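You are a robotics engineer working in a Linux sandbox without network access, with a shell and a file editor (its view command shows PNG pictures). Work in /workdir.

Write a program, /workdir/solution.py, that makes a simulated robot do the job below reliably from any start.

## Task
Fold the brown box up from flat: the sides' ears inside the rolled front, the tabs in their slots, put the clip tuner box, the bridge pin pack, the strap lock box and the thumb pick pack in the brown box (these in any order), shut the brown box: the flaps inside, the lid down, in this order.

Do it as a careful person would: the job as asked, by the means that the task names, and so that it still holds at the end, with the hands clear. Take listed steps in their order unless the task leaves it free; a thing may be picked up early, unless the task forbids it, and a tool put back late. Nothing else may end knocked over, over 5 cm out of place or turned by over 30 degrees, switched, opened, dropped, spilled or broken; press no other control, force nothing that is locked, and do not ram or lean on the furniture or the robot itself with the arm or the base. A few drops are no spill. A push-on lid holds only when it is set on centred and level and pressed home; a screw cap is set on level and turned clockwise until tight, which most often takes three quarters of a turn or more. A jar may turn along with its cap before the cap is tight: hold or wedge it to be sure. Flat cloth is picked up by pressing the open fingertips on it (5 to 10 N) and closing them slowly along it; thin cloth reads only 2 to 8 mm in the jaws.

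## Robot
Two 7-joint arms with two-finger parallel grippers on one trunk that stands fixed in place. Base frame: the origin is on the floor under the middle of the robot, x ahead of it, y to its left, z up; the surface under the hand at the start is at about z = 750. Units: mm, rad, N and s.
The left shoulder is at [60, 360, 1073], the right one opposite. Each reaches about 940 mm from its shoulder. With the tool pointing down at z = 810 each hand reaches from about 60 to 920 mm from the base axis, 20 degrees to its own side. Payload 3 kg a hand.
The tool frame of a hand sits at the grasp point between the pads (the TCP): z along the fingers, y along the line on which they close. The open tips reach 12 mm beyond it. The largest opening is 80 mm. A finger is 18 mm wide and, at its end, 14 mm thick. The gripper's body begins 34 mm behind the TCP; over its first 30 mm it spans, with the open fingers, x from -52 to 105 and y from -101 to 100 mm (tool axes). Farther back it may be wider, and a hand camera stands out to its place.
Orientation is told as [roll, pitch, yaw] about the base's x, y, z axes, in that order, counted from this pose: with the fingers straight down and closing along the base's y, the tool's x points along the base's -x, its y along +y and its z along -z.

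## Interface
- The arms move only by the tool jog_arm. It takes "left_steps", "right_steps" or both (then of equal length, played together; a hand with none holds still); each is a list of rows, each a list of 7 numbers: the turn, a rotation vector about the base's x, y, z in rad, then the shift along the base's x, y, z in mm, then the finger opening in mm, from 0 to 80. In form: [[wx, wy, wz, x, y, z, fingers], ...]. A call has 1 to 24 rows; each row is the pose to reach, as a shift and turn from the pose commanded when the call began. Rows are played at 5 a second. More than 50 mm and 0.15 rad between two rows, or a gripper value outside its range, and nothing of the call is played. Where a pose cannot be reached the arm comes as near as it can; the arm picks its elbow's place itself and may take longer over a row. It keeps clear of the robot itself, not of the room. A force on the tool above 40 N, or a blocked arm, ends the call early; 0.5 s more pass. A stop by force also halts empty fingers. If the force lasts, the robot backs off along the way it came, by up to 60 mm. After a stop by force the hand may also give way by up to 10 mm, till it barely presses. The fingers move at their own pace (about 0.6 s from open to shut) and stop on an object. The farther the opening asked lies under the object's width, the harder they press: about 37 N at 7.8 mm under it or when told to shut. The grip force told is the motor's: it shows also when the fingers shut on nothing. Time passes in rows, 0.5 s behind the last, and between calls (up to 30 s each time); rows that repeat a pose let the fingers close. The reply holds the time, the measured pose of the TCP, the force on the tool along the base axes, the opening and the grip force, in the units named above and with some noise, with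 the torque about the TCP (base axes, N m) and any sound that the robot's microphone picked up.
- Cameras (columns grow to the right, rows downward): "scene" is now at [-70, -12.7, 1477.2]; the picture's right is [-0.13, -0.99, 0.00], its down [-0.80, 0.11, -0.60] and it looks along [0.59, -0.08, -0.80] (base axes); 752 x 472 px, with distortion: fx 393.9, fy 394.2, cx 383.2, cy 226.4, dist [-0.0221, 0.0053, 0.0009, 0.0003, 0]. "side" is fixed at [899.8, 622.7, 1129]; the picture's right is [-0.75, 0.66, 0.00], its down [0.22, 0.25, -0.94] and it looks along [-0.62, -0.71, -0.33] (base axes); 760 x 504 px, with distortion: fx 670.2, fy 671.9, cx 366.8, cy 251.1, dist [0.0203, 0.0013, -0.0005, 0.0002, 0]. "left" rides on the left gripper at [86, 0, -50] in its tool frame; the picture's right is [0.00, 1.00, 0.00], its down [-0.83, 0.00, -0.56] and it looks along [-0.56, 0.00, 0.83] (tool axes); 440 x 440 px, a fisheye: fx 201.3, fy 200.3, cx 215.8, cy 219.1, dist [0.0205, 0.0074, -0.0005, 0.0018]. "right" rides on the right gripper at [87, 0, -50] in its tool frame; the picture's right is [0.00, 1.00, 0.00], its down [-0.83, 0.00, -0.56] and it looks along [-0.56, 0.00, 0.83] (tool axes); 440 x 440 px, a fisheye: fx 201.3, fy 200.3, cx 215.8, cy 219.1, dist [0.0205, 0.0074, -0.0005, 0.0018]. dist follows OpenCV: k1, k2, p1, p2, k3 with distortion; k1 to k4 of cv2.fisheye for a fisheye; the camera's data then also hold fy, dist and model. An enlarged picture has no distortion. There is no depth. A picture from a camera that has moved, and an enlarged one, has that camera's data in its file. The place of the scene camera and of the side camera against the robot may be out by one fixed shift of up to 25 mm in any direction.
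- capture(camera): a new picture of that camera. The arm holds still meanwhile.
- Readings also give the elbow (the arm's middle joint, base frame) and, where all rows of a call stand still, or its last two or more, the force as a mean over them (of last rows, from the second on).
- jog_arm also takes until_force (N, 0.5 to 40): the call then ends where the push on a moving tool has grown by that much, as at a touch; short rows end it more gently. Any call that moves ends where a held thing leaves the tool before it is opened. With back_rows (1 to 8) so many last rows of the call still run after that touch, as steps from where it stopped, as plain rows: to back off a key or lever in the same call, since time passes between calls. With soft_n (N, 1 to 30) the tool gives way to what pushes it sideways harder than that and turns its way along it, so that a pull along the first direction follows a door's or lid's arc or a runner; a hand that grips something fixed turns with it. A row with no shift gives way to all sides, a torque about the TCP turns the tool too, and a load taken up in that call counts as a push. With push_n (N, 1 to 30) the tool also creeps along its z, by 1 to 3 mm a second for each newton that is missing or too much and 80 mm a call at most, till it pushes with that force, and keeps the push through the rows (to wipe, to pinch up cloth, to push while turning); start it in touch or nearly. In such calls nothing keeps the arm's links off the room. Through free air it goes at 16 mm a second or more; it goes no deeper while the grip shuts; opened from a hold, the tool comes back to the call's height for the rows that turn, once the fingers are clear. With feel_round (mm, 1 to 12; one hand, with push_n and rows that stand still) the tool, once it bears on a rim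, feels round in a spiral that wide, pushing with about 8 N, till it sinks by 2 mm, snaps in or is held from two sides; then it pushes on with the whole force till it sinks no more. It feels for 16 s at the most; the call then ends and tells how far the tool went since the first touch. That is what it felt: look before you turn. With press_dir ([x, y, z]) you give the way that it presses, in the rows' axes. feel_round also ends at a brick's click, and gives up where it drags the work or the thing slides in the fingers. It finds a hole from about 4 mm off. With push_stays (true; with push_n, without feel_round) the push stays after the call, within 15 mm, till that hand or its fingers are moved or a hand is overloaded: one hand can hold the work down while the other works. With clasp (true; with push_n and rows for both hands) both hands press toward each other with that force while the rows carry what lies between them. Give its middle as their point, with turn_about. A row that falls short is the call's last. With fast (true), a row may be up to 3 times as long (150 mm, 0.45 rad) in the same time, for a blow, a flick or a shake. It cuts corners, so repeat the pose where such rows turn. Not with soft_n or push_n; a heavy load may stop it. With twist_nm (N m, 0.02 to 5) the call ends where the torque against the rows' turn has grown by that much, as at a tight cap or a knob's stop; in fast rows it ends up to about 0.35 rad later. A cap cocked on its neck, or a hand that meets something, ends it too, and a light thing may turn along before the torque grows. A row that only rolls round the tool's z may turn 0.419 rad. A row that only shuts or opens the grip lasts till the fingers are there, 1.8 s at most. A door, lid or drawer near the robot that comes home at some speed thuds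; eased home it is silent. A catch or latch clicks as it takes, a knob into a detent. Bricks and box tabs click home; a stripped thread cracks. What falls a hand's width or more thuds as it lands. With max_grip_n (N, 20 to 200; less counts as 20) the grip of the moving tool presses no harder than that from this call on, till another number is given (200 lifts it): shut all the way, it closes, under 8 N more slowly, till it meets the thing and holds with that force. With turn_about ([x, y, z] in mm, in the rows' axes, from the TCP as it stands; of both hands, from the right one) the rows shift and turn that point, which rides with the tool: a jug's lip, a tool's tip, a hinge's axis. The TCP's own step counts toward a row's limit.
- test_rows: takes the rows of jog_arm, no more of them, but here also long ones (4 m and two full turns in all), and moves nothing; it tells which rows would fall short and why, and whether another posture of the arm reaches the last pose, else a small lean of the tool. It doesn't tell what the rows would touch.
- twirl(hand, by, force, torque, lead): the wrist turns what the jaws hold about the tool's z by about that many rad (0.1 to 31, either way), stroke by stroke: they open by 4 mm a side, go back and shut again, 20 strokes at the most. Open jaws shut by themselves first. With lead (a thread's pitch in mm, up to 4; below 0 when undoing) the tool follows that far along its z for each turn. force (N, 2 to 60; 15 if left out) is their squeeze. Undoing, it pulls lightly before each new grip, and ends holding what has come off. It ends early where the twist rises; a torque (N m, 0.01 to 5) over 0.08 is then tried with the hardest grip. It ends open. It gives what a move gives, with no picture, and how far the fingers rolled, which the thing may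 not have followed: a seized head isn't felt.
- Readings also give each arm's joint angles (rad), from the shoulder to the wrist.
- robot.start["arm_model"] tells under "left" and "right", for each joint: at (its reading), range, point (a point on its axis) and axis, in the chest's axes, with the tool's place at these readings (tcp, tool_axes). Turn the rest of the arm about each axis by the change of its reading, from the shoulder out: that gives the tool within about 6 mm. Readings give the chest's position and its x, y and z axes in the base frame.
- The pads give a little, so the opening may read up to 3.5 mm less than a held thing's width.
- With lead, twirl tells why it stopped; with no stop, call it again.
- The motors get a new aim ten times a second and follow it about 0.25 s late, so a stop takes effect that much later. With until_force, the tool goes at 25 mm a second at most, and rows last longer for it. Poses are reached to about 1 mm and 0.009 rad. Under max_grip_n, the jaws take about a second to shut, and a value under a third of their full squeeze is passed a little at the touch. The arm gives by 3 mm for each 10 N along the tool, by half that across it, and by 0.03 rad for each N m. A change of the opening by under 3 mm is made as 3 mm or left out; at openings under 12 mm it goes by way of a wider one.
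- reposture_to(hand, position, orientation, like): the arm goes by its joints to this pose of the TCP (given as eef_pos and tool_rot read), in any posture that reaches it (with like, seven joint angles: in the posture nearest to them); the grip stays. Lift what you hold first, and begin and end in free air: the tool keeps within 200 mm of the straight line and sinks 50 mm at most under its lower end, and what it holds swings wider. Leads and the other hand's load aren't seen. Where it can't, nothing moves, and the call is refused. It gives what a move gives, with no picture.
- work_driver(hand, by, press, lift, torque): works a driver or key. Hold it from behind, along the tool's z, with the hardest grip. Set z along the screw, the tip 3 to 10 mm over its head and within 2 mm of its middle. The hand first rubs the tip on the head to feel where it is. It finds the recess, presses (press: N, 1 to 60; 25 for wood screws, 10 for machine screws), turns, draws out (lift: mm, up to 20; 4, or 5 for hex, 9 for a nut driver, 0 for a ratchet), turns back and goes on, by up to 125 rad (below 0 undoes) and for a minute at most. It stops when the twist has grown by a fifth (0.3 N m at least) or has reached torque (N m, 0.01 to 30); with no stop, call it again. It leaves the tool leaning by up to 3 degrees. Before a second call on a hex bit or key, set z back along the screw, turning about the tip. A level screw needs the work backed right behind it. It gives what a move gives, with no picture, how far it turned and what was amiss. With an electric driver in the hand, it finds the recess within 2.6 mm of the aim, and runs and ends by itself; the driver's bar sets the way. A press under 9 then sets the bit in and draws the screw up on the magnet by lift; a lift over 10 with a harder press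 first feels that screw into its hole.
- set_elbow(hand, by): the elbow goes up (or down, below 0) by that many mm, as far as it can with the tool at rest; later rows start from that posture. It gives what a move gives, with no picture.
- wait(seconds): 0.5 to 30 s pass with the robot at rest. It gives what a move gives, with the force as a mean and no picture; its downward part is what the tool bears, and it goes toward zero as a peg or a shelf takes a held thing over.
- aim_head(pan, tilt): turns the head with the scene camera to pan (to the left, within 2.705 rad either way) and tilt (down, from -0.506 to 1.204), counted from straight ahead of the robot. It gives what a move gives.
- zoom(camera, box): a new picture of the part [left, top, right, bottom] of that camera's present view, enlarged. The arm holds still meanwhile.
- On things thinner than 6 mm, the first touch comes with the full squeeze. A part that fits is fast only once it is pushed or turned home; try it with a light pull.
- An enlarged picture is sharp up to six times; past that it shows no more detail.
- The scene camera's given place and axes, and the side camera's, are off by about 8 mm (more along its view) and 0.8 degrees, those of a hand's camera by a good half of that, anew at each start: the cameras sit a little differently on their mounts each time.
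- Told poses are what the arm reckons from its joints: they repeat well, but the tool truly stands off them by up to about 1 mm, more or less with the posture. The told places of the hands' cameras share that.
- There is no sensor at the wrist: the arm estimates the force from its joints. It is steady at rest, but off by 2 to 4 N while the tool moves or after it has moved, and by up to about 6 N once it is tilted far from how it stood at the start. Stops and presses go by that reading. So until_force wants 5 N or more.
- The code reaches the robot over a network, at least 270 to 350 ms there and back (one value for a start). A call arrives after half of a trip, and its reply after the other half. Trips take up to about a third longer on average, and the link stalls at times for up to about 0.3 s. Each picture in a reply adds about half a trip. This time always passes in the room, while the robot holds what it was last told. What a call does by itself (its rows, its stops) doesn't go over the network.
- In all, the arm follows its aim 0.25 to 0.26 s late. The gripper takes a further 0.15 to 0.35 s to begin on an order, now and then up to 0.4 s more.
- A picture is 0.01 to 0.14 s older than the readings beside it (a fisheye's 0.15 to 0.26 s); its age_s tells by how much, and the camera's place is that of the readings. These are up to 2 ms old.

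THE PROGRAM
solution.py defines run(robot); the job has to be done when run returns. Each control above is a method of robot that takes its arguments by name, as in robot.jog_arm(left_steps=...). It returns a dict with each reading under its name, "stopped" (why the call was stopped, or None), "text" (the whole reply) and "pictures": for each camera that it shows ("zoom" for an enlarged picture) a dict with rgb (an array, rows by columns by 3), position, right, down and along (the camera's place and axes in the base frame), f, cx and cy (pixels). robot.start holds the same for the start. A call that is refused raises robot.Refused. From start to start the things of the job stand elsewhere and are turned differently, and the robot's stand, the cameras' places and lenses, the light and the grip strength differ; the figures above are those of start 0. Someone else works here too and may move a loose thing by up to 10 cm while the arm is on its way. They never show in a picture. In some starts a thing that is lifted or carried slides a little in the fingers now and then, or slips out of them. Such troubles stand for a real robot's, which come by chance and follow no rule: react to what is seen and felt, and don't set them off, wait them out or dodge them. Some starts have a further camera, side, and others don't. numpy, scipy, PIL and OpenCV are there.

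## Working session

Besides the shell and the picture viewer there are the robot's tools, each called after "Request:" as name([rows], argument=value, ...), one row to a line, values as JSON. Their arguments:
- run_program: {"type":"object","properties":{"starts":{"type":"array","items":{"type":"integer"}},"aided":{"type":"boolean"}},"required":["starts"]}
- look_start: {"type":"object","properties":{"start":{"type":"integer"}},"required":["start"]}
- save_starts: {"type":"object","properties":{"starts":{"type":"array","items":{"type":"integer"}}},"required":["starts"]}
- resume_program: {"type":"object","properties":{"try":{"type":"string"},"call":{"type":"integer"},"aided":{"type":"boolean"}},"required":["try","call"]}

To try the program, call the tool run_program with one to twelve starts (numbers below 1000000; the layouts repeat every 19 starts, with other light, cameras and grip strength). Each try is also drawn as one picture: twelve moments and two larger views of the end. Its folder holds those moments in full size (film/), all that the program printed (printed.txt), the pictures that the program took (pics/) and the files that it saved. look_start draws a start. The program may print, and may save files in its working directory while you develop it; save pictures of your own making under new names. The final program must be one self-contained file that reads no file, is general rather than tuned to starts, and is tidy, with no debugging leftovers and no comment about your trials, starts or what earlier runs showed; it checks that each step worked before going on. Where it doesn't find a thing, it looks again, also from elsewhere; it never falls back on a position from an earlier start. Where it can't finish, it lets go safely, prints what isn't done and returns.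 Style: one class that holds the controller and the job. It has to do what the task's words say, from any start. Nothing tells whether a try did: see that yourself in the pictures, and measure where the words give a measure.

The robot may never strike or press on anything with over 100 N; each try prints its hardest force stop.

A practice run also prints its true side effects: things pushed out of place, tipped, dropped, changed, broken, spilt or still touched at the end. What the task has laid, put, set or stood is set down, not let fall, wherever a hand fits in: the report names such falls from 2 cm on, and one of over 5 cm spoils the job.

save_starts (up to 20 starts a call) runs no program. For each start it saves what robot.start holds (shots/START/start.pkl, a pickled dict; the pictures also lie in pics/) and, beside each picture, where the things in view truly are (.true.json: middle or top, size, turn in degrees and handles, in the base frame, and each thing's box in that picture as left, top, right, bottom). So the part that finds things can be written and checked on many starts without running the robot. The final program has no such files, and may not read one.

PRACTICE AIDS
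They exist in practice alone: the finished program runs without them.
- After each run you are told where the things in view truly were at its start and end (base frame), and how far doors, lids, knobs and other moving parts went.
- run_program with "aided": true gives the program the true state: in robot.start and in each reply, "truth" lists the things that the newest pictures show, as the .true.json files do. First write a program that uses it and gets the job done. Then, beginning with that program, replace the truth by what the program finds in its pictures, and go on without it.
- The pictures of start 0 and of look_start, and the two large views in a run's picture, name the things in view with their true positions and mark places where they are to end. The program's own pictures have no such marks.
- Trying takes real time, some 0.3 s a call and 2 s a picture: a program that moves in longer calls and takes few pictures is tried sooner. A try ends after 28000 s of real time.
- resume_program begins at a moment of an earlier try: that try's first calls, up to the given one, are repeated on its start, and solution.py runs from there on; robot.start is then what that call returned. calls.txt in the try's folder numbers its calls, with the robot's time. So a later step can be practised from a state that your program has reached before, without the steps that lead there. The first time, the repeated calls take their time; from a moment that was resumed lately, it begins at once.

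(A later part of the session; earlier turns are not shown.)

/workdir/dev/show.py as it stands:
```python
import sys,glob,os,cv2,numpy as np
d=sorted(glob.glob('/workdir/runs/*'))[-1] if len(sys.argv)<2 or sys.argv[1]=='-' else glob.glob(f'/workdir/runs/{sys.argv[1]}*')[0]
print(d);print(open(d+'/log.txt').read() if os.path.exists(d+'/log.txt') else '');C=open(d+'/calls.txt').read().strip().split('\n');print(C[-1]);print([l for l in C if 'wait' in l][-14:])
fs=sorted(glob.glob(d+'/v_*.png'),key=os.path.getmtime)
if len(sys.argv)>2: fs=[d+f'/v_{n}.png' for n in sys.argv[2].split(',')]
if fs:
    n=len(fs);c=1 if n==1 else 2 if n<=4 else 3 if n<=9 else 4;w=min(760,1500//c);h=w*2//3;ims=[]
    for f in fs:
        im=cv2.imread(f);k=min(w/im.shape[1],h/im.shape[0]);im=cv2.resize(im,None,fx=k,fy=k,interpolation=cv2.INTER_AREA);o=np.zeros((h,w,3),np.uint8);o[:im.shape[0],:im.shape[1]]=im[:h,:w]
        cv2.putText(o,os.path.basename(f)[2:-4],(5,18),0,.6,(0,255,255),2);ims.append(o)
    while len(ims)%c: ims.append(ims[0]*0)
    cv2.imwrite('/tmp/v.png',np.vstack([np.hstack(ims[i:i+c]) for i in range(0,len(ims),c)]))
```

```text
truly, parts that move: brown box lid flap turns from 90 (shut) to 0 (open) degrees: 0 at the start, -0.6 to 106.1 on the way, 85.2 at the end; brown box lid turns from 90 (shut) to 0 (open) degrees: -0 at the start, -0.1 to 94.6 on the way, 94.6 at the end; brown box right lid wing turns from 90 (shut) to 0 (open) degrees: 0 at the start, -0.1 to 167.1 on the way, 90.2 at the end; brown box left lid wing turns from 90 (shut) to 0 (open) degrees: 0 at the start, -0.1 to 168.3 on the way, 90.7 at the end; brown box inner wall turns from 90 (shut) to 0 (open) degrees: -0 at the start, -0 to 102.9 on the way, 92.8 at the end; largest hex key turns from 0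 (shut) to 180 (open) degrees: -0 at the start, -0 to -0 on the way, -0 at the end; brown box wall top turns from 90 (shut) to 0 (open) degrees: -0 at the start, -0 to 97.7 on the way, 86.4 at the end; brown box right front ear turns from 90 (shut) to 0 (open) degrees: -0 at the start, -56.9 to 90.9 on the way, 89.6 at the end

start 23: the program ran to its end; ended at 903 s after 426 calls; force stops 4, the hardest at 50 N; side effects: none; picture: runs/088_start23/film.png
truly, at the start (base frame, mm): brown box middle [405.0, -122.0, 751.0], turned -8.0 degrees; clip tuner box middle [350.0, -391.0, 759.0], turned -67.0 degrees; brown box inside top [405.0, -120.0, 753.0], turned -8.0 degrees; bridge pin pack middle [314.0, 287.0, 758.0], turned -81.0 degrees; strap lock box middle [472.0, -397.0, 759.0], turned -11.0 degrees; thumb pick pack middle [420.0, 306.0, 758.0], turned -63.0 degrees; brown box right front ear middle [482.0, -251.0, 751.0], turned to -0.0 degrees (shut 90.0, open 0.0); brown box right lid wing middle [519.0, 96.0, 751.0], turned to 0.0 degrees (shut 90.0, open 0.0); brown box inner wall middle [382.0, -294.0, 751.0], turned to 0.0 degrees (shut 90.0, open 0.0); brown box wall top middle [386.0, -266.0, 751.0], turned to -0.0 degrees (shut 90.0, open 0.0); brown box lid middle [435.0, 104.0, 751.0], turned to 0.0 degrees (shut 90.0, open 0.0); cross screwdriver middle [595.0, 170.0, 765.0], turned -97.0 degrees; brown box front wall middle [389.0, -238.0, 751.0], turned to -0.0 degrees (shut 90.0, open 0.0); brown box right back ear middle [513.0, -19.0, 751.0], turned to 0.0 degrees (shut 90.0, open 0.0); microfibre cloth middle [687.0, -352.0, 753.0], its own corners [[552.0, -240.0, 753.0], [573.0, -478.0, 754.0], [814.0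, -459.0, 753.0], [793.0, -221.0, 753.0]], 100% lying open; brown box back wall middle [420.0, -6.0, 751.0], turned to -0.0 degrees (shut 90.0, open 0.0)
truly, at the end (base frame, mm): brown box middle [475.0, 104.0, 751.0], turned -7.0 degrees; clip tuner box middle [443.0, 56.0, 762.0], turned 177.0 degrees; brown box inside top [475.0, 106.0, 753.0], turned -7.0 degrees; bridge pin pack middle [499.0, 54.0, 761.0], turned -103.0 degrees; strap lock box middle [501.0, 108.0, 762.0], turned -13.0 degrees; thumb pick pack middle [430.0, 109.0, 761.0], turned -94.0 degrees; brown box wall top middle [464.0, 16.0, 802.0], turned to 76.8 degrees (shut 90.0, open 0.0); brown box right front ear middle [503.0, 11.0, 777.0], turned to 89.6 degrees (shut 90.0, open 0.0); marker pen middle [586.0, -110.0, 759.0], turned -98.0 degrees; brown box lid flap middle [500.0, 296.0, 931.0], turned to 61.3 degrees (shut 90.0, open 0.0); brown box front wall middle [463.0, 13.0, 777.0], turned to 89.6 degrees (shut 90.0, open 0.0); brown box inner wall middle [464.0, 20.0, 778.0], turned to 102.2 degrees (shut 90.0, open 0.0); brown box left front ear middle [424.0, 22.0, 777.0], turned to 89.9 degrees (shut 90.0, open 0.0); guitar pick middle [618.0, 456.0, 752.0], turned -110.0 degrees; pick tray middle [620.0, 420.0, 759.0], turned -90.0 degrees; guitar pick middle [618.0, 421.0, 753.0], turned -85.0 degrees
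truly, parts that move: brown box right front ear turns from 90 (shut) to 0 (open) degrees: -0 at the start, -55.9 to 91.4 on the way, 89.6 at the end; brown box right lid wing turns from 90 (shut) to 0 (open) degrees: 0 at the start, -0.1 to 170.1 on the way, 92.3 at the end; brown box inner wall turns from 90 (shut) to 0 (open) degrees: 0 at the start, 0 to 102.8 on the way, 102.2 at the end; brown box wall top turns from 90 (shut) to 0 (open) degrees: -0 at the start, -0 to 97.8 on the way, 76.8 at the end; brown box lid turns from 90 (shut) to 0 (open) degrees: 0 at the start, -1.6 to 127.9 on the way, 63.7 at the end; brown box front wall turns from 90 (shut) to 0 (open) degrees: -0 at the start, -0.1 to 90.6 on the way, 89.6 at the end; brown box right back ear turns from 90 (shut) to 0 (open) degrees: 0 at the start, -55.9 to 172 on the way, 103.5 at the end; brown box back wall turns from 90 (shut) to 0 (open) degrees: -0 at the start, -0.5 to 36.4 on the way, 8.9 at the end
Trouble while trying to roll the front in: stopped in row 10 (right hand): the force on the tool passed its limit at 40 N (the readings are from after the stop); the commanded pose is now the measured one
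Trouble while trying to fold the near back ear and far back ear: out of reach
Trouble while trying to fold the near back ear and far back ear: out of reach
Trouble while trying to raise the lid: stopped in row 13 (right hand): the force on the tool passed its limit at 42 N (the readings are from after the stop); the commanded pose is now the measured one
Trouble while trying to swing the lid over: stopped in row 5 (left hand): the force on the tool passed its limit at 46 N (the readings are from after the stop); the commanded pose is now the measured one
Trouble while trying to swing the lid over: stopped in row 5 (left hand): the force on the tool passed its limit at 50 N (the readings are from after the stop); the commanded pose is now the measured one
Not done: shutting the box (could not swing the lid over).

start 32: the program ran to its end; ended at 827 s after 367 calls; force stops 0; side effects: none; picture: runs/088_start32/film.png
truly, at the start (base frame, mm): brown box middle [484.0, -3.0, 751.0], turned -16.0 degrees; clip tuner box middle [422.0, -279.0, 759.0], turned -117.0 degrees; brown box inside top [484.0, -1.0, 753.0], turned -16.0 degrees; bridge pin pack middle [376.0, 395.0, 758.0], turned -102.0 degrees; strap lock box middle [545.0, -337.0, 759.0], turned -34.0 degrees; thumb pick pack middle [379.0, 243.0, 758.0], turned -132.0 degrees; cross screwdriver middle [645.0, 270.0, 765.0], turned -97.0 degrees; brown box lid flap middle [577.0, 319.0, 751.0], turned to 0.0 degrees (shut 90.0, open 0.0); brown box lid middle [547.0, 216.0, 751.0], turned to 0.0 degrees (shut 90.0, open 0.0); brown box inner wall middle [435.0, -169.0, 751.0], turned to -0.0 degrees (shut 90.0, open 0.0); largest hex key middle [727.0, 280.0, 765.0],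 turned to -0.0 degrees (shut 0.0, open 180.0); brown box right lid wing middle [629.0, 196.0, 751.0], turned to -0.0 degrees (shut 90.0, open 0.0); second hex key middle [733.0, 286.0, 765.0], turned to -0.0 degrees (shut 0.0, open 180.0); third hex key middle [737.0, 291.0, 765.0], turned to -0.0 degrees (shut 0.0, open 180.0); brown box right front ear middle [541.0, -142.0, 751.0], turned to 0.0 degrees (shut 90.0, open 0.0); brown box wall top middle [443.0, -143.0, 751.0], turned to -0.0 degrees (shut 90.0, open 0.0)
truly, at the end (base frame, mm): brown box middle [463.0, -4.0, 751.0], turned 0.0 degrees; clip tuner box middle [442.0, -35.0, 762.0], turned -180.0 degrees; brown box inside top [463.0, -2.0, 753.0], turned 0.0 degrees; bridge pin pack middle [501.0, -29.0, 761.0], turned -90.0 degrees; strap lock box middle [487.0, 39.0, 762.0], turned 1.0 degrees; thumb pick pack middle [433.0, 34.0, 761.0], turned -90.0 degrees; brown box wall top middle [463.0, -92.0, 802.0], turned to 86.6 degrees (shut 90.0, open 0.0); brown box right front ear middle [503.0, -92.0, 777.0], turned to 89.6 degrees (shut 90.0, open 0.0); brown box front wall middle [463.0, -95.0, 777.0], turned to 89.4 degrees (shut 90.0, open 0.0); brown box inner wall middle [463.0, -88.0, 777.0], turned to 92.6 degrees (shut 90.0, open 0.0); brown box lid flap middle [463.0, -84.0, 775.0], turned to 85.9 degrees (shut 90.0, open 0.0); brown box left front ear middle [423.0, -92.0, 777.0], turned to 89.6 degrees (shut 90.0, open 0.0); brown box lid middle [463.0, 3.0, 798.0], turned to 94.0 degrees (shut 90.0, open 0.0); cross screwdriver middle [630.0, 272.0, 765.0], turned -118.0 degrees; rusty stripped screw middle [659.0, 419.0, 753.0], turned 39.0 degrees; brown box right side middle [532.0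, -3.0, 777.0], turned to 89.9 degrees (shut 90.0, open 0.0)
truly, parts that move: brown box lid flap turns from 90 (shut) to 0 (open) degrees: 0 at the start, 0 to 105.3 on the way, 85.9 at the end; brown box lid turns from 90 (shut) to 0 (open) degrees: 0 at the start, -2.9 to 94 on the way, 94 at the end; brown box inner wall turns from 90 (shut) to 0 (open) degrees: -0 at the start, -0 to 108.5 on the way, 92.6 at the end; largest hex key turns from 0 (shut) to 180 (open) degrees: -0 at the start, -0 to -0 on the way, -0 at the end; brown box right lid wing turns from 90 (shut) to 0 (open) degrees: -0 at the start, -0.1 to 170.9 on the way, 90 at the end; second hex key turns from 0 (shut) to 180 (open) degrees: -0 at the start, -0 to -0 on the way, -0 at the end; third hex key turns from 0 (shut) to 180 (open) degrees: -0 at the start, -0 to -0 on the way, -0 at the end; brown box right front ear turns from 90 (shut) to 0 (open) degrees: 0 at the start, -57 to 90.1 on the way, 89.6 at the end
Trouble while trying to clear the way: the thumb pick pack is not between the fingers
Trouble while trying to clear the way: stopped in row 1 (left hand): the arm was blocked (arm near the robot's body); the commanded pose is now the measured one

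start 35: the program ran to its end; ended at 787 s after 329 calls; force stops 0; side effects: order box is still touched; picture: runs/088_start35/film.png
truly, at the start (base frame, mm): brown box middle [571.0, -3.0, 751.0], turned -35.0 degrees; clip tuner box middle [318.0, -154.0, 759.0], turned -103.0 degrees; brown box inside top [572.0, -2.0, 753.0], turned -35.0 degrees; bridge pin pack middle [843.0, 287.0, 758.0], turned 110.0 degrees; strap lock box middle [451.0, -298.0, 759.0], turned -110.0 degrees; thumb pick pack middle [867.0, 167.0, 758.0], turned -116.0 degrees; microfibre cloth middle [626.0, -345.0, 753.0], its own corners [[610.0, -171.0, 753.0], [456.0, -354.0, 754.0], [640.0, -511.0, 753.0], [793.0, -328.0, 753.0]], 100% lying open; brown box right front ear middle [580.0, -154.0, 751.0], turned to -0.0 degrees (shut 90.0, open 0.0); marker pen middle [725.0, -103.0, 759.0], turned -144.0 degrees; brown box left lid wing middle [636.0, 234.0, 751.0], turned to 0.0 degrees (shut 90.0, open 0.0); brown box left back ear middle [561.0, 146.0, 751.0], turned to 0.0 degrees (shut 90.0, open 0.0); brown box inner wall middle [471.0, -145.0, 751.0], turned to 0.0 degrees (shut 90.0, open 0.0); brown box wall top middle [487.0, -122.0, 751.0], turned to -0.0 degrees (shut 90.0, open 0.0); brown box front wall middle [504.0, -99.0, 751.0], turned to -0.0 degrees (shut 90.0, open 0.0); brown box right side middle [648.0, -58.0, 751.0], turned to -0.0 degrees (shut 90.0, open 0.0); felt oiling block middle [808.0, -129.0, 763.0], turned -27.0 degrees
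truly, at the end (base frame, mm): brown box middle [269.0, -298.0, 747.0], turned -47.0 degrees; clip tuner box middle [223.0, -313.0, 755.0], turned 133.0 degrees; brown box inside top [270.0, -297.0, 749.0], turned -47.0 degrees; bridge pin pack middle [275.0, -335.0, 755.0], turned -136.0 degrees; strap lock box middle [451.0, -298.0, 759.0], turned -110.0 degrees; thumb pick pack middle [769.0, 13.0, 758.0], turned -116.0 degrees; brown box lid flap middle [506.0, -75.0, 787.0], turned to 48.0 degrees (shut 90.0, open 0.0); brown box right lid wing middle [480.0, -188.0, 781.0], turned to 89.6 degrees (shut 90.0, open 0.0); marker pen middle [725.0, -103.0, 759.0], turned -144.0 degrees; brown box lid middle [435.0, -142.0, 762.0], turned to 5.8 degrees (shut 90.0, open 0.0); brown box left lid wing middle [392.0, -94.0, 782.0], turned to 91.1 degrees (shut 90.0, open 0.0); brown box right front ear middle [231.0, -389.0, 767.0], turned to 89.6 degrees (shut 90.0, open 0.0); brown box wall top middle [203.0, -361.0, 792.0], turned to 76.7 degrees (shut 90.0, open 0.0); brown box right side middle [316.0, -350.0, 772.0], turned to 88.7 degrees (shut 90.0, open 0.0); felt oiling block middle [808.0, -129.0, 763.0], turned -27.0 degrees; brown box front wall middle [201.0, -362.0, 766.0], turned to 89.6 degrees (shut 90.0, open 0.0)
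truly, parts that move: brown box right front ear turns from 90 (shut) to 0 (open) degrees: -0 at the start, -68.2 to 89.6 on the way, 89.6 at the end; brown box left lid wing turns from 90 (shut) to 0 (open) degrees: 0 at the start, -0.2 to 168.9 on the way, 91.1 at the end; brown box left back ear turns from 90 (shut) to 0 (open) degrees: 0 at the start, -56 to 172 on the way, 92.4 at the end; brown box inner wall turns from 90 (shut) to 0 (open) degrees: 0 at the start, 0 to 106.5 on the way, 102.2 at the end; brown box wall top turns from 90 (shut) to 0 (open) degrees: -0 at the start, -0.1 to 84.8 on the way, 76.7 at the end; brown box front wall turns from 90 (shut) to 0 (open) degrees: -0 at the start, -0.1 to 90 on the way, 89.6 at the end; brown box right side turns from 90 (shut) to 0 (open) degrees: -0 at the start, -0 to 158.6 on the way, 88.7 at the end; brown box lid flap turns from 90 (shut) to 0 (open) degrees: 0 at the start, -1.4 to 91.9 on the way, 48 at the end
Trouble while trying to pack the bridge pin pack: the box was not found
Not done: packing the goods, shutting the box (the box was not found).

start 36: the program ran to its end; ended at 828 s after 376 calls; force stops 0; side effects: marker was pushed out of place; picture: runs/088_start36/film.png
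truly, at the start (base frame, mm): brown box middle [345.0, 21.0, 751.0], turned -21.0 degrees; clip tuner box middle [332.0, -248.0, 759.0], turned 35.0 degrees; brown box inside top [346.0, 23.0, 753.0], turned -21.0 degrees; bridge pin pack middle [295.0, 448.0, 758.0], turned -106.0 degrees; strap lock box middle [445.0, -291.0, 759.0], turned -102.0 degrees; thumb pick pack middle [387.0, 395.0, 758.0], turned -130.0 degrees; cross screwdriver middle [545.0, 320.0, 765.0], turned -97.0 degrees; brown box lid flap middle [463.0, 335.0, 751.0], turned to 0.0 degrees (shut 90.0, open 0.0); microfibre cloth middle [637.0, -202.0, 753.0], its own corners [[502.0, -90.0, 753.0], [523.0, -328.0, 754.0], [764.0, -309.0, 753.0], [743.0, -71.0, 753.0]], 100% lying open; brown box lid middle [425.0, 235.0, 751.0], turned to -0.0 degrees (shut 90.0, open 0.0); brown box right lid wing middle [505.0, 208.0, 751.0], turned to -0.0 degrees (shut 90.0, open 0.0); largest hex key middle [626.0, 331.0, 765.0], turned to -0.0 degrees (shut 0.0, open 180.0); second hex key middle [632.0, 336.0, 765.0], turned to -0.0 degrees (shut 0.0, open 180.0); brown box left lid wing middle [348.0, 268.0, 751.0], turned to 0.0 degrees (shut 90.0, open 0.0); third hex key middle [637.0, 342.0, 765.0], turned to -0.0 degrees (shut 0.0, open 180.0); smallest hex key middle [641.0, 348.0, 765.0], turned to -0.0 degrees (shut 0.0, open 180.0)
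truly, at the end (base frame, mm): brown box middle [409.0, -74.0, 751.0], turned 0.0 degrees; clip tuner box middle [389.0, -107.0, 762.0], turned 0.0 degrees; brown box inside top [409.0, -72.0, 753.0], turned 0.0 degrees; bridge pin pack middle [446.0, -102.0, 761.0], turned -90.0 degrees; strap lock box middle [438.0, -34.0, 762.0], turned 180.0 degrees; thumb pick pack middle [378.0, -39.0, 761.0], turned -91.0 degrees; brown box wall top middle [409.0, -162.0, 802.0], turned to 87.7 degrees (shut 90.0, open 0.0); brown box right front ear middle [449.0, -162.0, 777.0], turned to 89.6 degrees (shut 90.0, open 0.0); brown box front wall middle [409.0, -166.0, 777.0], turned to 89.4 degrees (shut 90.0, open 0.0); brown box inner wall middle [409.0, -159.0, 777.0], turned to 91.4 degrees (shut 90.0, open 0.0); brown box lid flap middle [409.0, -154.0, 776.0], turned to 86.4 degrees (shut 90.0, open 0.0); cross screwdriver middle [545.0, 320.0, 765.0], turned -97.0 degrees; brown box left front ear middle [369.0, -162.0, 777.0], turned to 89.6 degrees (shut 90.0, open 0.0); brown box lid middle [409.0, -67.0, 799.0], turned to 93.4 degrees (shut 90.0, open 0.0); largest hex key middle [626.0, 331.0, 765.0], turned to -0.0 degrees (shut 0.0, open 180.0); brown box right side middle [478.0, -74.0, 777.0], turned to 89.5 degrees (shut 90.0, open 0.0)
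truly, parts that move: brown box lid flap turns from 90 (shut) to 0 (open) degrees: 0 at the start, -0.1 to 105.4 on the way, 86.4 at the end; brown box lid turns from 90 (shut) to 0 (open) degrees: -0 at the start, -3.3 to 93.4 on the way, 93.4 at the end; brown box right lid wing turns from 90 (shut) to 0 (open) degrees: -0 at the start, -0.1 to 166 on the way, 89.8 at the end; largest hex key turns from 0 (shut) to 180 (open) degrees: -0 at the start, -0 to -0 on the way, -0 at the end; second hex key turns from 0 (shut) to 180 (open) degrees: -0 at the start, -0 to -0 on the way, -0 at the end; brown box left lid wing turns from 90 (shut) to 0 (open) degrees: 0 at the start, -0.1 to 164.1 on the way, 88.6 at the end; third hex key turns from 0 (shut) to 180 (open) degrees: -0 at the start, -0 to -0 on the way, -0 at the end; smallest hex key turns from 0 (shut) to 180 (open) degrees: -0 at the start, -0 to -0 on the way, -0 at the end
Trouble while trying to pack the strap lock box: the strap lock box has moved
```

```bash
cd /workdir/fin; python3 show.py 88 15 -t 42 | cut -c1-210; python3 show.py 88 -g 'skim' | tr '\n' ' '
```

```text
== 088_start15
  spot bpp True 130 0.84 at(-29,456,18) err(1.4,-1.2,1.0) 
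  spot ctb True 80 0.76 at(-24,-35,-1) err(1.2,-2.0,-0.5) 
  spot bpp True 80 0.77 at(36,-28,89) err(2.7,-2.0,-0.5) 
 542.2 at(96,-70,-0.1) moved(-0,-0,-0.1) err(2.7,-0.6,-0.2) q0.82 F4,3  #252 pack the bridge pin pa
  spot tpp True 130 0.81 at(112,412,108) err(2.4,0.3,3.0) 
  spot ctb True 80 0.74 at(-23,-35,-1) err(2.2,-2.1,-0.5) 
  spot bpp True 80 0.76 at(36,-28,89) err(2.7,-2.1,-0.5) 
  spot tpp True 80 0.88 at(-32,38,89) err(2.7,0.9,-0.5) 
 569.6 at(96,-70,-0.2) moved(0,-1,-0.1) err(1.8,-1.3,-0.3) q0.83 F6,2  #269 pack the thumb pick pa
  spot slb True 130 0.88 at(132,-269,53) err(2.0,2.6,-0.5) 
  spot ctb True 80 0.75 at(-24,-33,-1) err(1.3,-0.8,-0.5) 
  spot bpp True 80 0.79 at(35,-27,90) err(1.8,-1.3,1.0) 
  spot tpp True 80 0.86 at(-33,39,89) err(2.3,1.2,-0.5) 
  spot slb True 80 0.76 at(25,44,3) err(2.8,2.2,3.0) 
 598.9 at(96,-70,-0.2) moved(0,0,0.0) err(2.0,-1.0,-0.3) q0.78 F4,2  #286 pack the strap lock bo
 636.4 at(98,-69,-0.0) moved(2,1,0.2) err(1.3,-0.2,-0.1) ba=27 li=2/-0 q0.94 F6,7  #302 raise the lid 32,6
  ! 661.1 close_lid:1406 stopped in row 9 (right hand): the force on the tool passed its limit at 40 N (the reading
     l[ 0 67 71] w79.7 F[-2  4 -1] q[-0.7  1.2  1.2  2.3 -1.5  0.6  1.5] r[  0 -94  66] w10.0 F[1 0 2] q[ 2.1 -1.  -2.   2.5 -1.3  0.6 -0.4]
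  TROUBLE stopped in row 9 (right hand): the force on the tool passed its limit at 40 N (t
     l[ 0 67 71] w79.7 F[-2  4 -1] q[-0.7  1.2  1.2  2.3 -1.5  0.6  1.5] r[  0 -94  66] w10.0 F[1 0 2] q[ 2.1 -1.  -2.   2.5 -1.3  0.6 -0.4]
  shot 1 trouble fr=90 to=85 in=94 ba=90 li=68 fl=94 ffe=90 fbe=90 nfe=90 nbe=93 [ 1. -4.  1.] 0.0
 669.1 at(101,-75,0.6) moved(3,-6,0.6) err(2.0,-0.9,0.5) ba=46 li=47/36 fl=47/55 q0.99 F13,5 
  ! 684.0 close_lid:1402 stopped in row 5 (left hand): the force on the tool passed its limit at 50 N (the readings
     l[  0  97 127] w79.9 F[0 3 2] q[-0.9  1.3  1.3  2.4 -1.4  0.5  1.3] r[ 69 -61  40] w2.7 F[0 0 3] q[ 2.2 -1.2 -2.1  2.3 -1.2  0.5 -0.7]
  TROUBLE stopped in row 5 (left hand): the force on the tool passed its limit at 50 N (th
     l[  0  97 127] w79.9 F[0 3 2] q[-0.9  1.3  1.3  2.4 -1.4  0.5  1.3] r[ 69 -61  40] w2.7 F[0 0 3] q[ 2.2 -1.2 -2.1  2.3 -1.2  0.5 -0.7]
  shot 2 trouble fr=89 to=85 in=94 ba=59 li=64 fs=90 fw=93 ffe=90 fbe=100 nw=87 [-1. -2.  1.] 1.0
 695.7 at(101,-78,1.8) moved(0,-3,1.2) err(1.3,-1.0,-0.2) ba=34 li=47/52 fl=47/64 q0.82 F5,3 
  ! 710.3 close_lid:1402 stopped in row 5 (left hand): the force on the tool passed its limit at 61 N (the readings
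     l[  3  97 128] w79.9 F[1 0 3] q[-0.7  0.8  1.1  2.5 -0.6  0.   0.8] r[ 70 -63  40] w2.7 F[0 0 1] q[ 2.2 -1.2 -2.1  2.3 -1.2  0.5 -0.7]
  TROUBLE stopped in row 5 (left hand): the force on the tool passed its limit at 61 N (th
     l[  3  97 128] w79.9 F[1 0 3] q[-0.7  0.8  1.1  2.5 -0.6  0.   0.8] r[ 70 -63  40] w2.7 F[0 0 1] q[ 2.2 -1.2 -2.1  2.3 -1.2  0.5 -0.7]
  shot 3 trouble fr=90 to=85 in=94 ba=58 li=65 fs=90 fw=93 ffe=90 fbe=98 nw=86 [-0. -2.  1.] 1.0
 721.4 at(103,-81,3.1) moved(1,-3,1.2) err(0.8,-0.7,0.0) ba=34 li=53/52 fl=47/64 q0.86 F20,9 
  ! 735.6 close_lid:1402 stopped in row 5 (left hand): the force on the tool passed its limit at 54 N (the readings
     l[  3 101 127] w79.9 F[0 3 1] q[-0.7  0.7  1.1  2.5 -0.6 -0.   0.8] r[ 70 -60  40] w2.7 F[2 1 0] q[ 2.2 -1.2 -2.1  2.2 -1.1  0.5 -0.8]
  TROUBLE stopped in row 5 (left hand): the force on the tool passed its limit at 54 N (th
     l[  3 101 127] w79.9 F[0 3 1] q[-0.7  0.7  1.1  2.5 -0.6 -0.   0.8] r[ 70 -60  40] w2.7 F[2 1 0] q[ 2.2 -1.2 -2.1  2.2 -1.1  0.5 -0.8]
  shot 4 trouble fr=90 to=85 in=94 ba=59 li=64 fs=90 fw=93 ffe=90 fbe=99 nw=85 [ 0. -1.  1.] 1.0
 747.4 at(105,-83,3.9) moved(2,-2,0.8) err(1.8,-0.9,-0.2) ba=34 li=47/52 fl=47/64 q0.89 F25,11 
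  shot 5 end fr=89 to=85 in=94 li=52 fl=64 fs=90 ffe=90 ns=89 nfe=90 [-2.  1.  1.] 0.0
END 757.1 105
== 088_start6   skim 0.5 0.7 == 088_start8   skim 0.8   skim 0.9 0.4 == 088_start9   skim -0.5 0.9 == 088_start10   skim 0.5 0.4 == 088_start15   skim 1.0 0.5 == 088_start21   skim 0.6 0.7 == 088_start23   skim 0.1   skim 0.5 0.3 == 088_start32   skim 0.8 0.9 == 088_start35   skim -0.1 0.3   skim 1.3 == 088_start36   skim 0.0   skim 0.8 1.6   skim 1.0 0.5 
```

```bash
cd /workdir/fin; python3 show.py 88 15 >/dev/null
```

```text
(no output)
```

View /tmp/v.png

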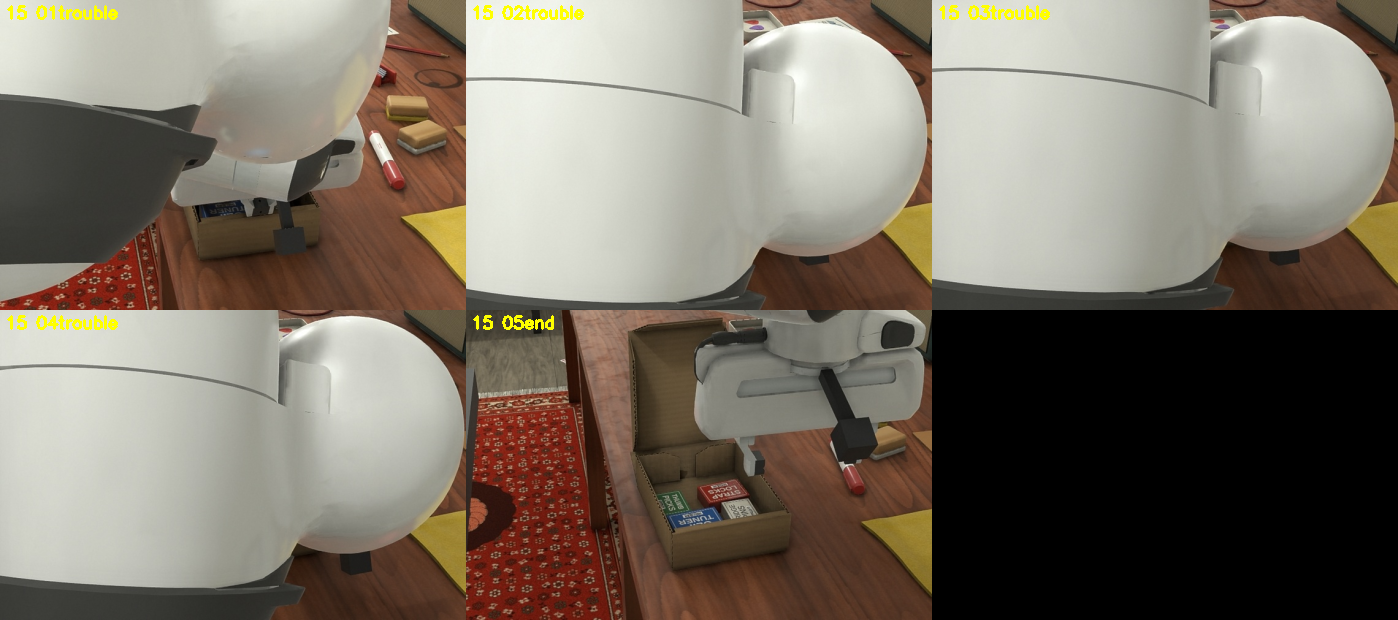

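```bash
cd /workdir/fin; python3 show.py 88 23 | grep -v 'spot' | tail -42 | cut -c1-210
```

```text
 485.1 at(147,-146,29.2) moved(-22,-60,26.5) err(0.4,-0.4,-0.7) fr=90/89 to=90/90 in=90/90 q0.82 F3,7  #204 roll the front in 52,5
  ! 498.6 fold_ears:1144 left hand out of reach, approached as far as the arm can: row 15 (row 15: the arm would meet the other arm; short by 12.0 mm and 0.0 rad)
     l[40 58 37] w0.0 F[-2  0  2] q[-0.3  1.   1.   2.2 -1.7  0.5  0.9] r[  0 -88  32] w9.2 F[-2 -2 -1] q[-1.4 -0.9  2.   2.5  1.4  0.8 -1.1]
  TROUBLE out of reach
     l[40 58 37] w0.0 F[-2  0  2] q[-0.3  1.   1.   2.2 -1.7  0.5  0.9] r[  0 -88  32] w9.2 F[-2 -2 -1] q[-1.4 -0.9  2.   2.5  1.4  0.8 -1.1]
  shot 2 trouble fr=90 to=90 in=91 ba=0 fs=89 ffe=90 fbe=161 ns=89 nfe=90 nbe=-29 [1. 1. 2.] 0.0
 509.7 at(178,-148,25.9) moved(25,-17,-3.3) err(-0.1,-0.1,0.0) fbe=74 nbe=-23 q0.92 F3,4 
  ! 529.0 fold_ears:1144 left hand out of reach, approached as far as the arm can: row 19 (row 19: the arm would meet the other arm; short by 10.0 mm and 0.0 rad)
     l[-29  68  36] w0.0 F[0 2 0] q[-0.2  1.1  1.1  2.2 -1.8  0.6  0.9] r[  0 -89  32] w9.2 F[ 0 -3 -2] q[-1.5 -0.9  2.   2.4  1.4  0.8 -1. ]
  TROUBLE out of reach
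     l[-29  68  36] w0.0 F[0 2 0] q[-0.2  1.1  1.1  2.2 -1.8  0.6  0.9] r[  0 -89  32] w9.2 F[ 0 -3 -2] q[-1.5 -0.9  2.   2.4  1.4  0.8 -1. ]
  shot 3 trouble fr=90 to=89 in=91 ba=0 fs=89 ffe=90 fbe=92 ns=89 nfe=90 nbe=143 [0. 0. 2.] 0.0
 540.2 at(169,-165,30.0) moved(-15,-12,4.1) err(-0.4,-0.2,0.1) fbe=85 nbe=85 q0.96 F3,4  #233 near back ear
 578.2 at(173,-184,-0.2) moved(-1,-1,-0.2) err(1.6,-0.2,-0.1) fl=57/62 q0.80 F5,4  #251 flap 62
 609.3 at(173,-184,-0.3) moved(-0,-0,-0.1) err(1.4,-0.3,-0.2) q0.84 F3,4  #268 pack the bridge pin pa
 638.3 at(173,-184,-0.3) moved(0,-0,0.0) err(1.6,-0.3,-0.2) q0.82 F4,3  #285 pack the thumb pick pa
 668.0 at(173,-184,-0.3) moved(0,0,0.0) err(1.7,-0.1,-0.2) q0.83 F2,3  #302 pack the strap lock bo
  park ctb from(-88,-205,24) to(-52,-226,-9) lean8
 694.5 at(173,-184,-0.2) moved(0,0,0.0) err(1.9,0.0,-0.1) q0.84 F3,3 
 720.3 at(173,-184,-0.2) moved(-0,0,-0.0) err(1.5,0.1,-0.2) q0.80 F2,4  #333 pack the clip tuner bo
  ! 745.6 raise_lid:1385 stopped in row 13 (right hand): the force on the tool passed its limit at 42 N (the readin
     l[  1  74 250] w2.5 F[-1  4 -3] q[ 0.4  0.9  1.   1.2 -0.9  2.1  1.3] r[70 -7 53] w2.5 F[ 0 -3  2] q[ 2.  -1.2 -2.   2.4 -1.2  0.5 -0.7]
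  TROUBLE stopped in row 13 (right hand): the force on the tool passed its limit at 42 N (
     l[  1  74 250] w2.5 F[-1  4 -3] q[ 0.4  0.9  1.   1.2 -0.9  2.1  1.3] r[70 -7 53] w2.5 F[ 0 -3  2] q[ 2.  -1.2 -2.   2.4 -1.2  0.5 -0.7]
  shot 4 trouble fr=90 to=76 in=103 li=72 fl=27 fs=90 ffe=90 fbe=92 nw=88 [ 1.  3. 17.] 1.0
 759.0 at(175,-180,-0.0) moved(2,4,0.2) err(1.2,0.5,0.1) to=90/76 in=90/103 ba=5 li=19/24 q0.87 F6,5  #352 raise the lid 32,6
 799.7 at(196,-63,-3.6) moved(21,117,-3.6) err(0.6,-2.6,0.5) to=90/76 ba=24/10 li=56/75 fl=36/61 fbe=85/103 nbe=85/103 q0.70 F32,4 
 838.9 at(206,88,-3.7) moved(-0,151,-0.1) err(1.7,-2.5,0.3) ba=23/9 li=57/75 fl=36/61 fbe=85/104 nbe=85/104 q0.76 F38,5 
  ! 856.0 close_lid:1402 stopped in row 5 (left hand): the force on the tool passed its limit at 46 N (the readings
     l[  0  88 129] w80.0 F[ 0 -4  5] q[-1.3  1.   1.3  2.6 -0.8  0.5  0.6] r[ 67 -56  40] w2.5 F[ 2 -1  0] q[ 2.6 -1.2 -2.1  2.  -1.3  0.4 -0.2]
  TROUBLE stopped in row 5 (left hand): the force on the tool passed its limit at 46 N (th
     l[  0  88 129] w80.0 F[ 0 -4  5] q[-1.3  1.   1.3  2.6 -0.8  0.5  0.6] r[ 67 -56  40] w2.5 F[ 2 -1  0] q[ 2.6 -1.2 -2.1  2.  -1.3  0.4 -0.2]
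  shot 5 trouble fr=90 to=77 in=102 li=126 fl=61 fs=90 fw=101 ffe=90 nw=97 nfe=90 [-1.  8.  1.] 0.0
 866.9 at(208,97,-5.8) moved(2,9,-2.1) err(0.8,-0.9,0.3) to=90/77 in=90/102 ba=16 li=47 fl=24/61 q0.81 F6,3 
  ! 882.7 close_lid:1402 stopped in row 5 (left hand): the force on the tool passed its limit at 50 N (the readings
     l[  1  88 130] w80.0 F[-3 -4  7] q[-1.3  0.9  1.3  2.6 -0.7  0.5  0.4] r[ 68 -56  40] w2.5 F[ 2  0 -1] q[ 2.7 -1.2 -2.2  2.  -1.3  0.4 -0.1]
  TROUBLE stopped in row 5 (left hand): the force on the tool passed its limit at 50 N (th
     l[  1  88 130] w80.0 F[-3 -4  7] q[-1.3  0.9  1.3  2.6 -0.7  0.5  0.4] r[ 68 -56  40] w2.5 F[ 2  0 -1] q[ 2.7 -1.2 -2.2  2.  -1.3  0.4 -0.1]
  shot 6 trouble fr=90 to=77 in=102 li=125 fl=61 fs=90 fw=101 ffe=90 nw=98 nfe=90 [-0.  6.  1.] -1.0
 893.4 at(210,103,-7.0) moved(2,6,-1.2) err(1.3,-0.8,0.1) to=90/77 in=90/102 ba=1 li=64 fl=24/61 q0.90 F9,4 
  shot 7 end fr=90 to=77 in=102 fl=61 ffe=90 nfe=90 [-1.  1.  1.] 0.0
END 902.4 128
```

View /tmp/v.png

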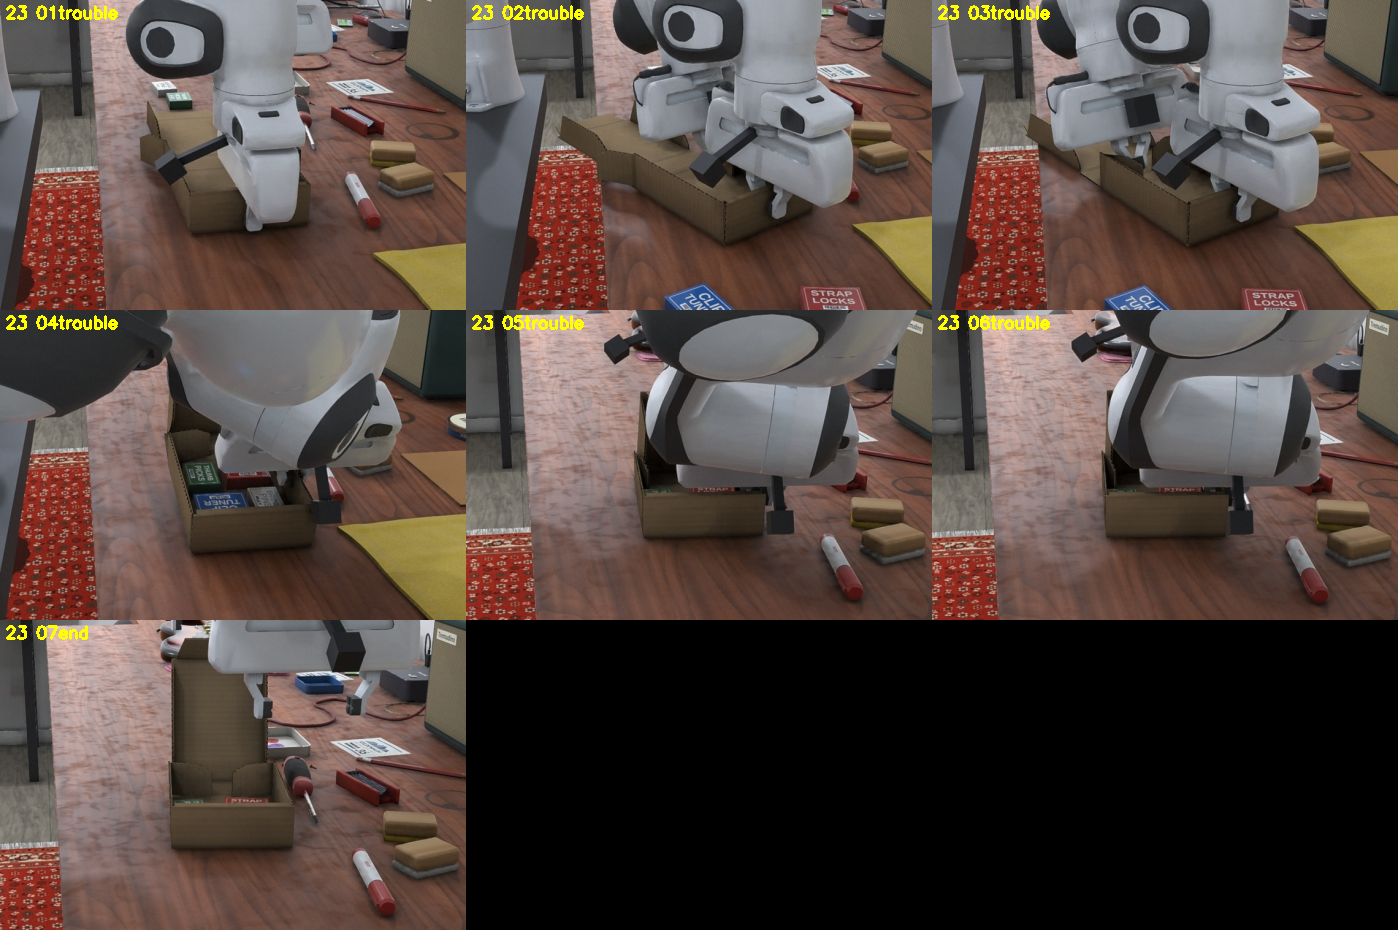

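```bash
cd /workdir/fin; python3 show.py 88 23 | grep -v 'spot' | sed -n '14,32p' | cut -c1-210; python3 show.py 88 35 | tail -32 | cut -c1-210
```

```text
 169.6 at(96,-83,-0.3) moved(3,-1,-0.2) err(1.0,1.0,-0.2) ns=36 q0.96 F24,7  #68 near side 44
 191.0 at(156,-82,1.0) moved(-4,1,1.3) err(0.9,1.2,0.0) q0.97 F4,4  #77 push the blank back
  ! 207.9 tilt:1089 right hand out of reach, approached as far as the arm can: row 10 (row 10: the arm would meet the robot's body; short by 9.0 mm and 0.017 rad)
     l[85 28 17] w79.8 F[-4  3 19] q[-0.3  1.4  1.2  1.7 -1.2  1.2 -1.8] r[-41  61 115] w0.0 F[-6 -3  0] q[-0.4 -1.7  1.9  2.6  1.8  0.8  0.1]
 216.4 at(156,-82,1.1) moved(1,-1,0.1) err(0.7,1.7,0.2) fs=13 q0.97 F22,6 q2=-1.72 #88 far side 16
 240.2 at(156,-82,1.1) moved(-0,-0,-0.0) err(1.3,1.5,0.2) fs=48 q0.97 F3,19  #99 far side 50
 268.0 at(158,-83,1.4) moved(2,-1,0.3) err(0.4,0.9,0.5) fw=17/17 q0.99 F22,4  #111 far wing 18
  ! 281.2 enter:761 elbow left -55 -> [229.8, 478.0, 1326.1]
     l[-78 225  82] w60.0 F[-3 -1  1] q[-1.   0.6  1.4  2.8 -1.3  0.7  1.6] r[135  62  79] w0.0 F[ 0 -2  0] q[-1.8 -1.1  2.1  1.6  1.1  1.6 -0. ]
 297.4 at(156,-83,1.2) moved(-2,1,-0.2) err(0.6,1.3,0.3) nw=19 q0.96 F32,5  #124 near wing 18
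 340.0 at(161,-82,1.8) moved(5,0,0.6) err(0.6,1.7,-0.1) fw=93/92 nw=89/89 q0.93 F25,22  #141 near wing and
 380.9 at(164,-83,2.4) moved(2,-1,0.5) err(1.1,0.6,-0.5) fs=81/81 ns=82 q0.86 F21,23  #158 near side and
 410.5 at(164,-84,2.4) moved(-0,-1,0.1) err(1.0,0.0,-0.5) ffe=83/80 nfe=84/83 q0.87 F22,3  #168 near front ea
 439.7 at(166,-85,2.7) moved(2,-1,0.3) err(1.3,0.0,-0.2) fr=18/17 q0.79 F4,28  #182 front 18
  ! 474.2 latch:1215 heard: click, click stopped in row 10 (right hand): the force on the tool passed its limit at 40 N (the readin
  TROUBLE stopped in row 10 (right hand): the force on the tool passed its limit at 40 N (
     l[ 69 134 117] w29.7 F[0 0 2] q[-0.8  1.   1.3  2.3 -1.2  0.6 -0.3] r[  0 -71  19] w9.4 F[ 1 -2  1] q[-1.3 -0.9  2.1  2.5  1.4  0.8 -0.5]
  shot 1 trouble fr=90 to=90 in=90 ba=1 fs=89 fw=90 ffe=90 fbe=-25 ns=89 nfe=90 [-1. 18.  2.] 0.0
  ! 482.6 go_home:774 heard: thud
 217.1 at(96,-33,0.7) moved(2,-0,0.2) err(0.0,-0.5,0.2) ns=34 q0.94 F19,4 q2=-1.44 #81 near side 44 #82 push the blank back
 245.3 at(96,-34,0.3) moved(0,0,-0.4) err(0.5,-0.4,-0.2) fs=16 q0.89 F6,18  #93 far side 16
 271.5 at(95,-33,0.2) moved(-1,-0,-0.1) err(-0.7,-0.7,-0.3) fs=48/48 q0.90 F21,6  #104 far side 50
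 299.8 at(96,-33,0.1) moved(1,1,-0.1) err(-0.8,-0.8,-0.4) fw=16/17 q0.93 F15,3 q2=-1.46 #116 far wing 18
 327.6 at(98,-34,1.1) moved(2,1,1.0) err(-0.4,-0.4,-0.4) nw=17/17 q0.91 F23,5  #128 near wing 18
 369.4 at(97,-33,0.2) moved(-1,0,-0.9) err(-0.3,-0.2,-0.3) fw=93/91 nw=89/92 q0.84 F15,17 q2=-1.53 #145 near wing and
 417.1 at(100,-34,-0.4) moved(3,1,-0.6) err(0.0,-0.1,0.1) fs=83/83 ns=80 q0.90 F20,21  #163 near side and
 453.2 at(101,-34,-0.5) moved(0,0,-0.0) err(-0.3,-0.7,0.1) ffe=83/80 nfe=84/84 q0.85 F18,2  #175 near front ea
 484.8 at(102,-35,-0.2) moved(1,-0,0.2) err(0.1,0.0,0.3) fr=17/17 q0.87 F4,22 q2=-1.41 #189 front 18
  ! 514.1 latch:1207 stopped in row 6 (right hand): the held thing left the tool; the commanded pose is now the
     l[ 70 135 117] w29.7 F[ 1 -1 -2] q[-0.4  1.2  1.2  1.6 -0.8  1.1 -1.5] r[  0 -72  25] w27.2 F[3 2 3] q[-1.2 -1.   2.   2.4  1.4  0.9  0.5]
  ! 519.9 latch:1215 heard: click, click
 532.7 at(105,-26,0.1) moved(3,-1,0.3) err(1.3,-1.4,0.6) fr=90/89 to=90/84 in=90/95 q0.72 F3,5  #209 roll the front in 52,5
 566.4 at(104,-27,0.5) moved(-1,-2,0.4) err(0.5,-2.1,-0.0) fbe=85 nbe=86 q0.76 F4,3 q2=-1.45 #223 near back ear
 604.6 at(100,-37,0.1) moved(-0,-1,0.1) err(0.8,-1.9,-0.4) to=90/77 in=90/102 fl=27/1 q0.71 F8,11 q2=-1.45
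 641.5 at(102,-53,-0.4) moved(2,-2,-0.4) err(1.1,-1.1,0.2) to=90/77 in=90/102 li=0/10 fl=62/60 q0.69 F4,3 q2=-1.43 #257 flap 62
  spot ctb True 130 0.88 at(178,-113,91) err(0.1,0.8,0.5) 
  spot ctb True 80 0.89 at(-22,-34,180) err(-0.5,-1.1,1.0) 
 669.6 at(102,-54,-0.3) moved(-0,-2,0.1) err(1.0,-1.7,0.2) to=90/77 in=90/102 li=0/9 q0.69 F3,3  #273 pack the clip tuner bo
  spot bpp True 130 0.81 at(-53,529,136) err(-0.5,-0.1,2.5) 
  spot ctb False 80 0.00 None None 
  spot bpp True 80 0.91 at(38,-28,88) err(0.0,-2.9,1.5) 
 701.1 at(130,-297,-2.9) moved(29,-313,-2.6) err(-0.7,-0.8,-0.4) to=90/77 q0.81 F4,3 
  park bpp from(-4,285,91) to(-2,253,-87) lean0
  spot bpp True 130 0.87 at(-7,293,89) err(3.5,4.1,0.0) 
 735.1 at(131,-293,-2.7) moved(1,7,0.2) err(0.1,6.3,-0.2) to=90/77 fl=62/48 q0.71 F4,4 
  spot bpp True 130 0.89 at(1,249,91) err(2.3,-3.0,-1.5) 
  spot bpp True 80 0.72 at(31,-30,89) err(-1.3,-0.8,-1.0) 
 762.1 at(131,-293,-2.7) moved(0,0,0.0) err(0.1,7.7,-0.2) to=90/77 fl=62/48 q0.48 F4,3 
 774.8 at(131,-293,-2.7) moved(0,0,0.0) err(0.1,7.7,-0.2) to=90/77 fl=62/48 q0.46 F4,3 
  shot 1 end fr=90 to=77 li=6 fl=48 fs=89 fw=90 ffe=90 nw=91 [-0. -8. -3.] 0.0
END 786.0 136
```

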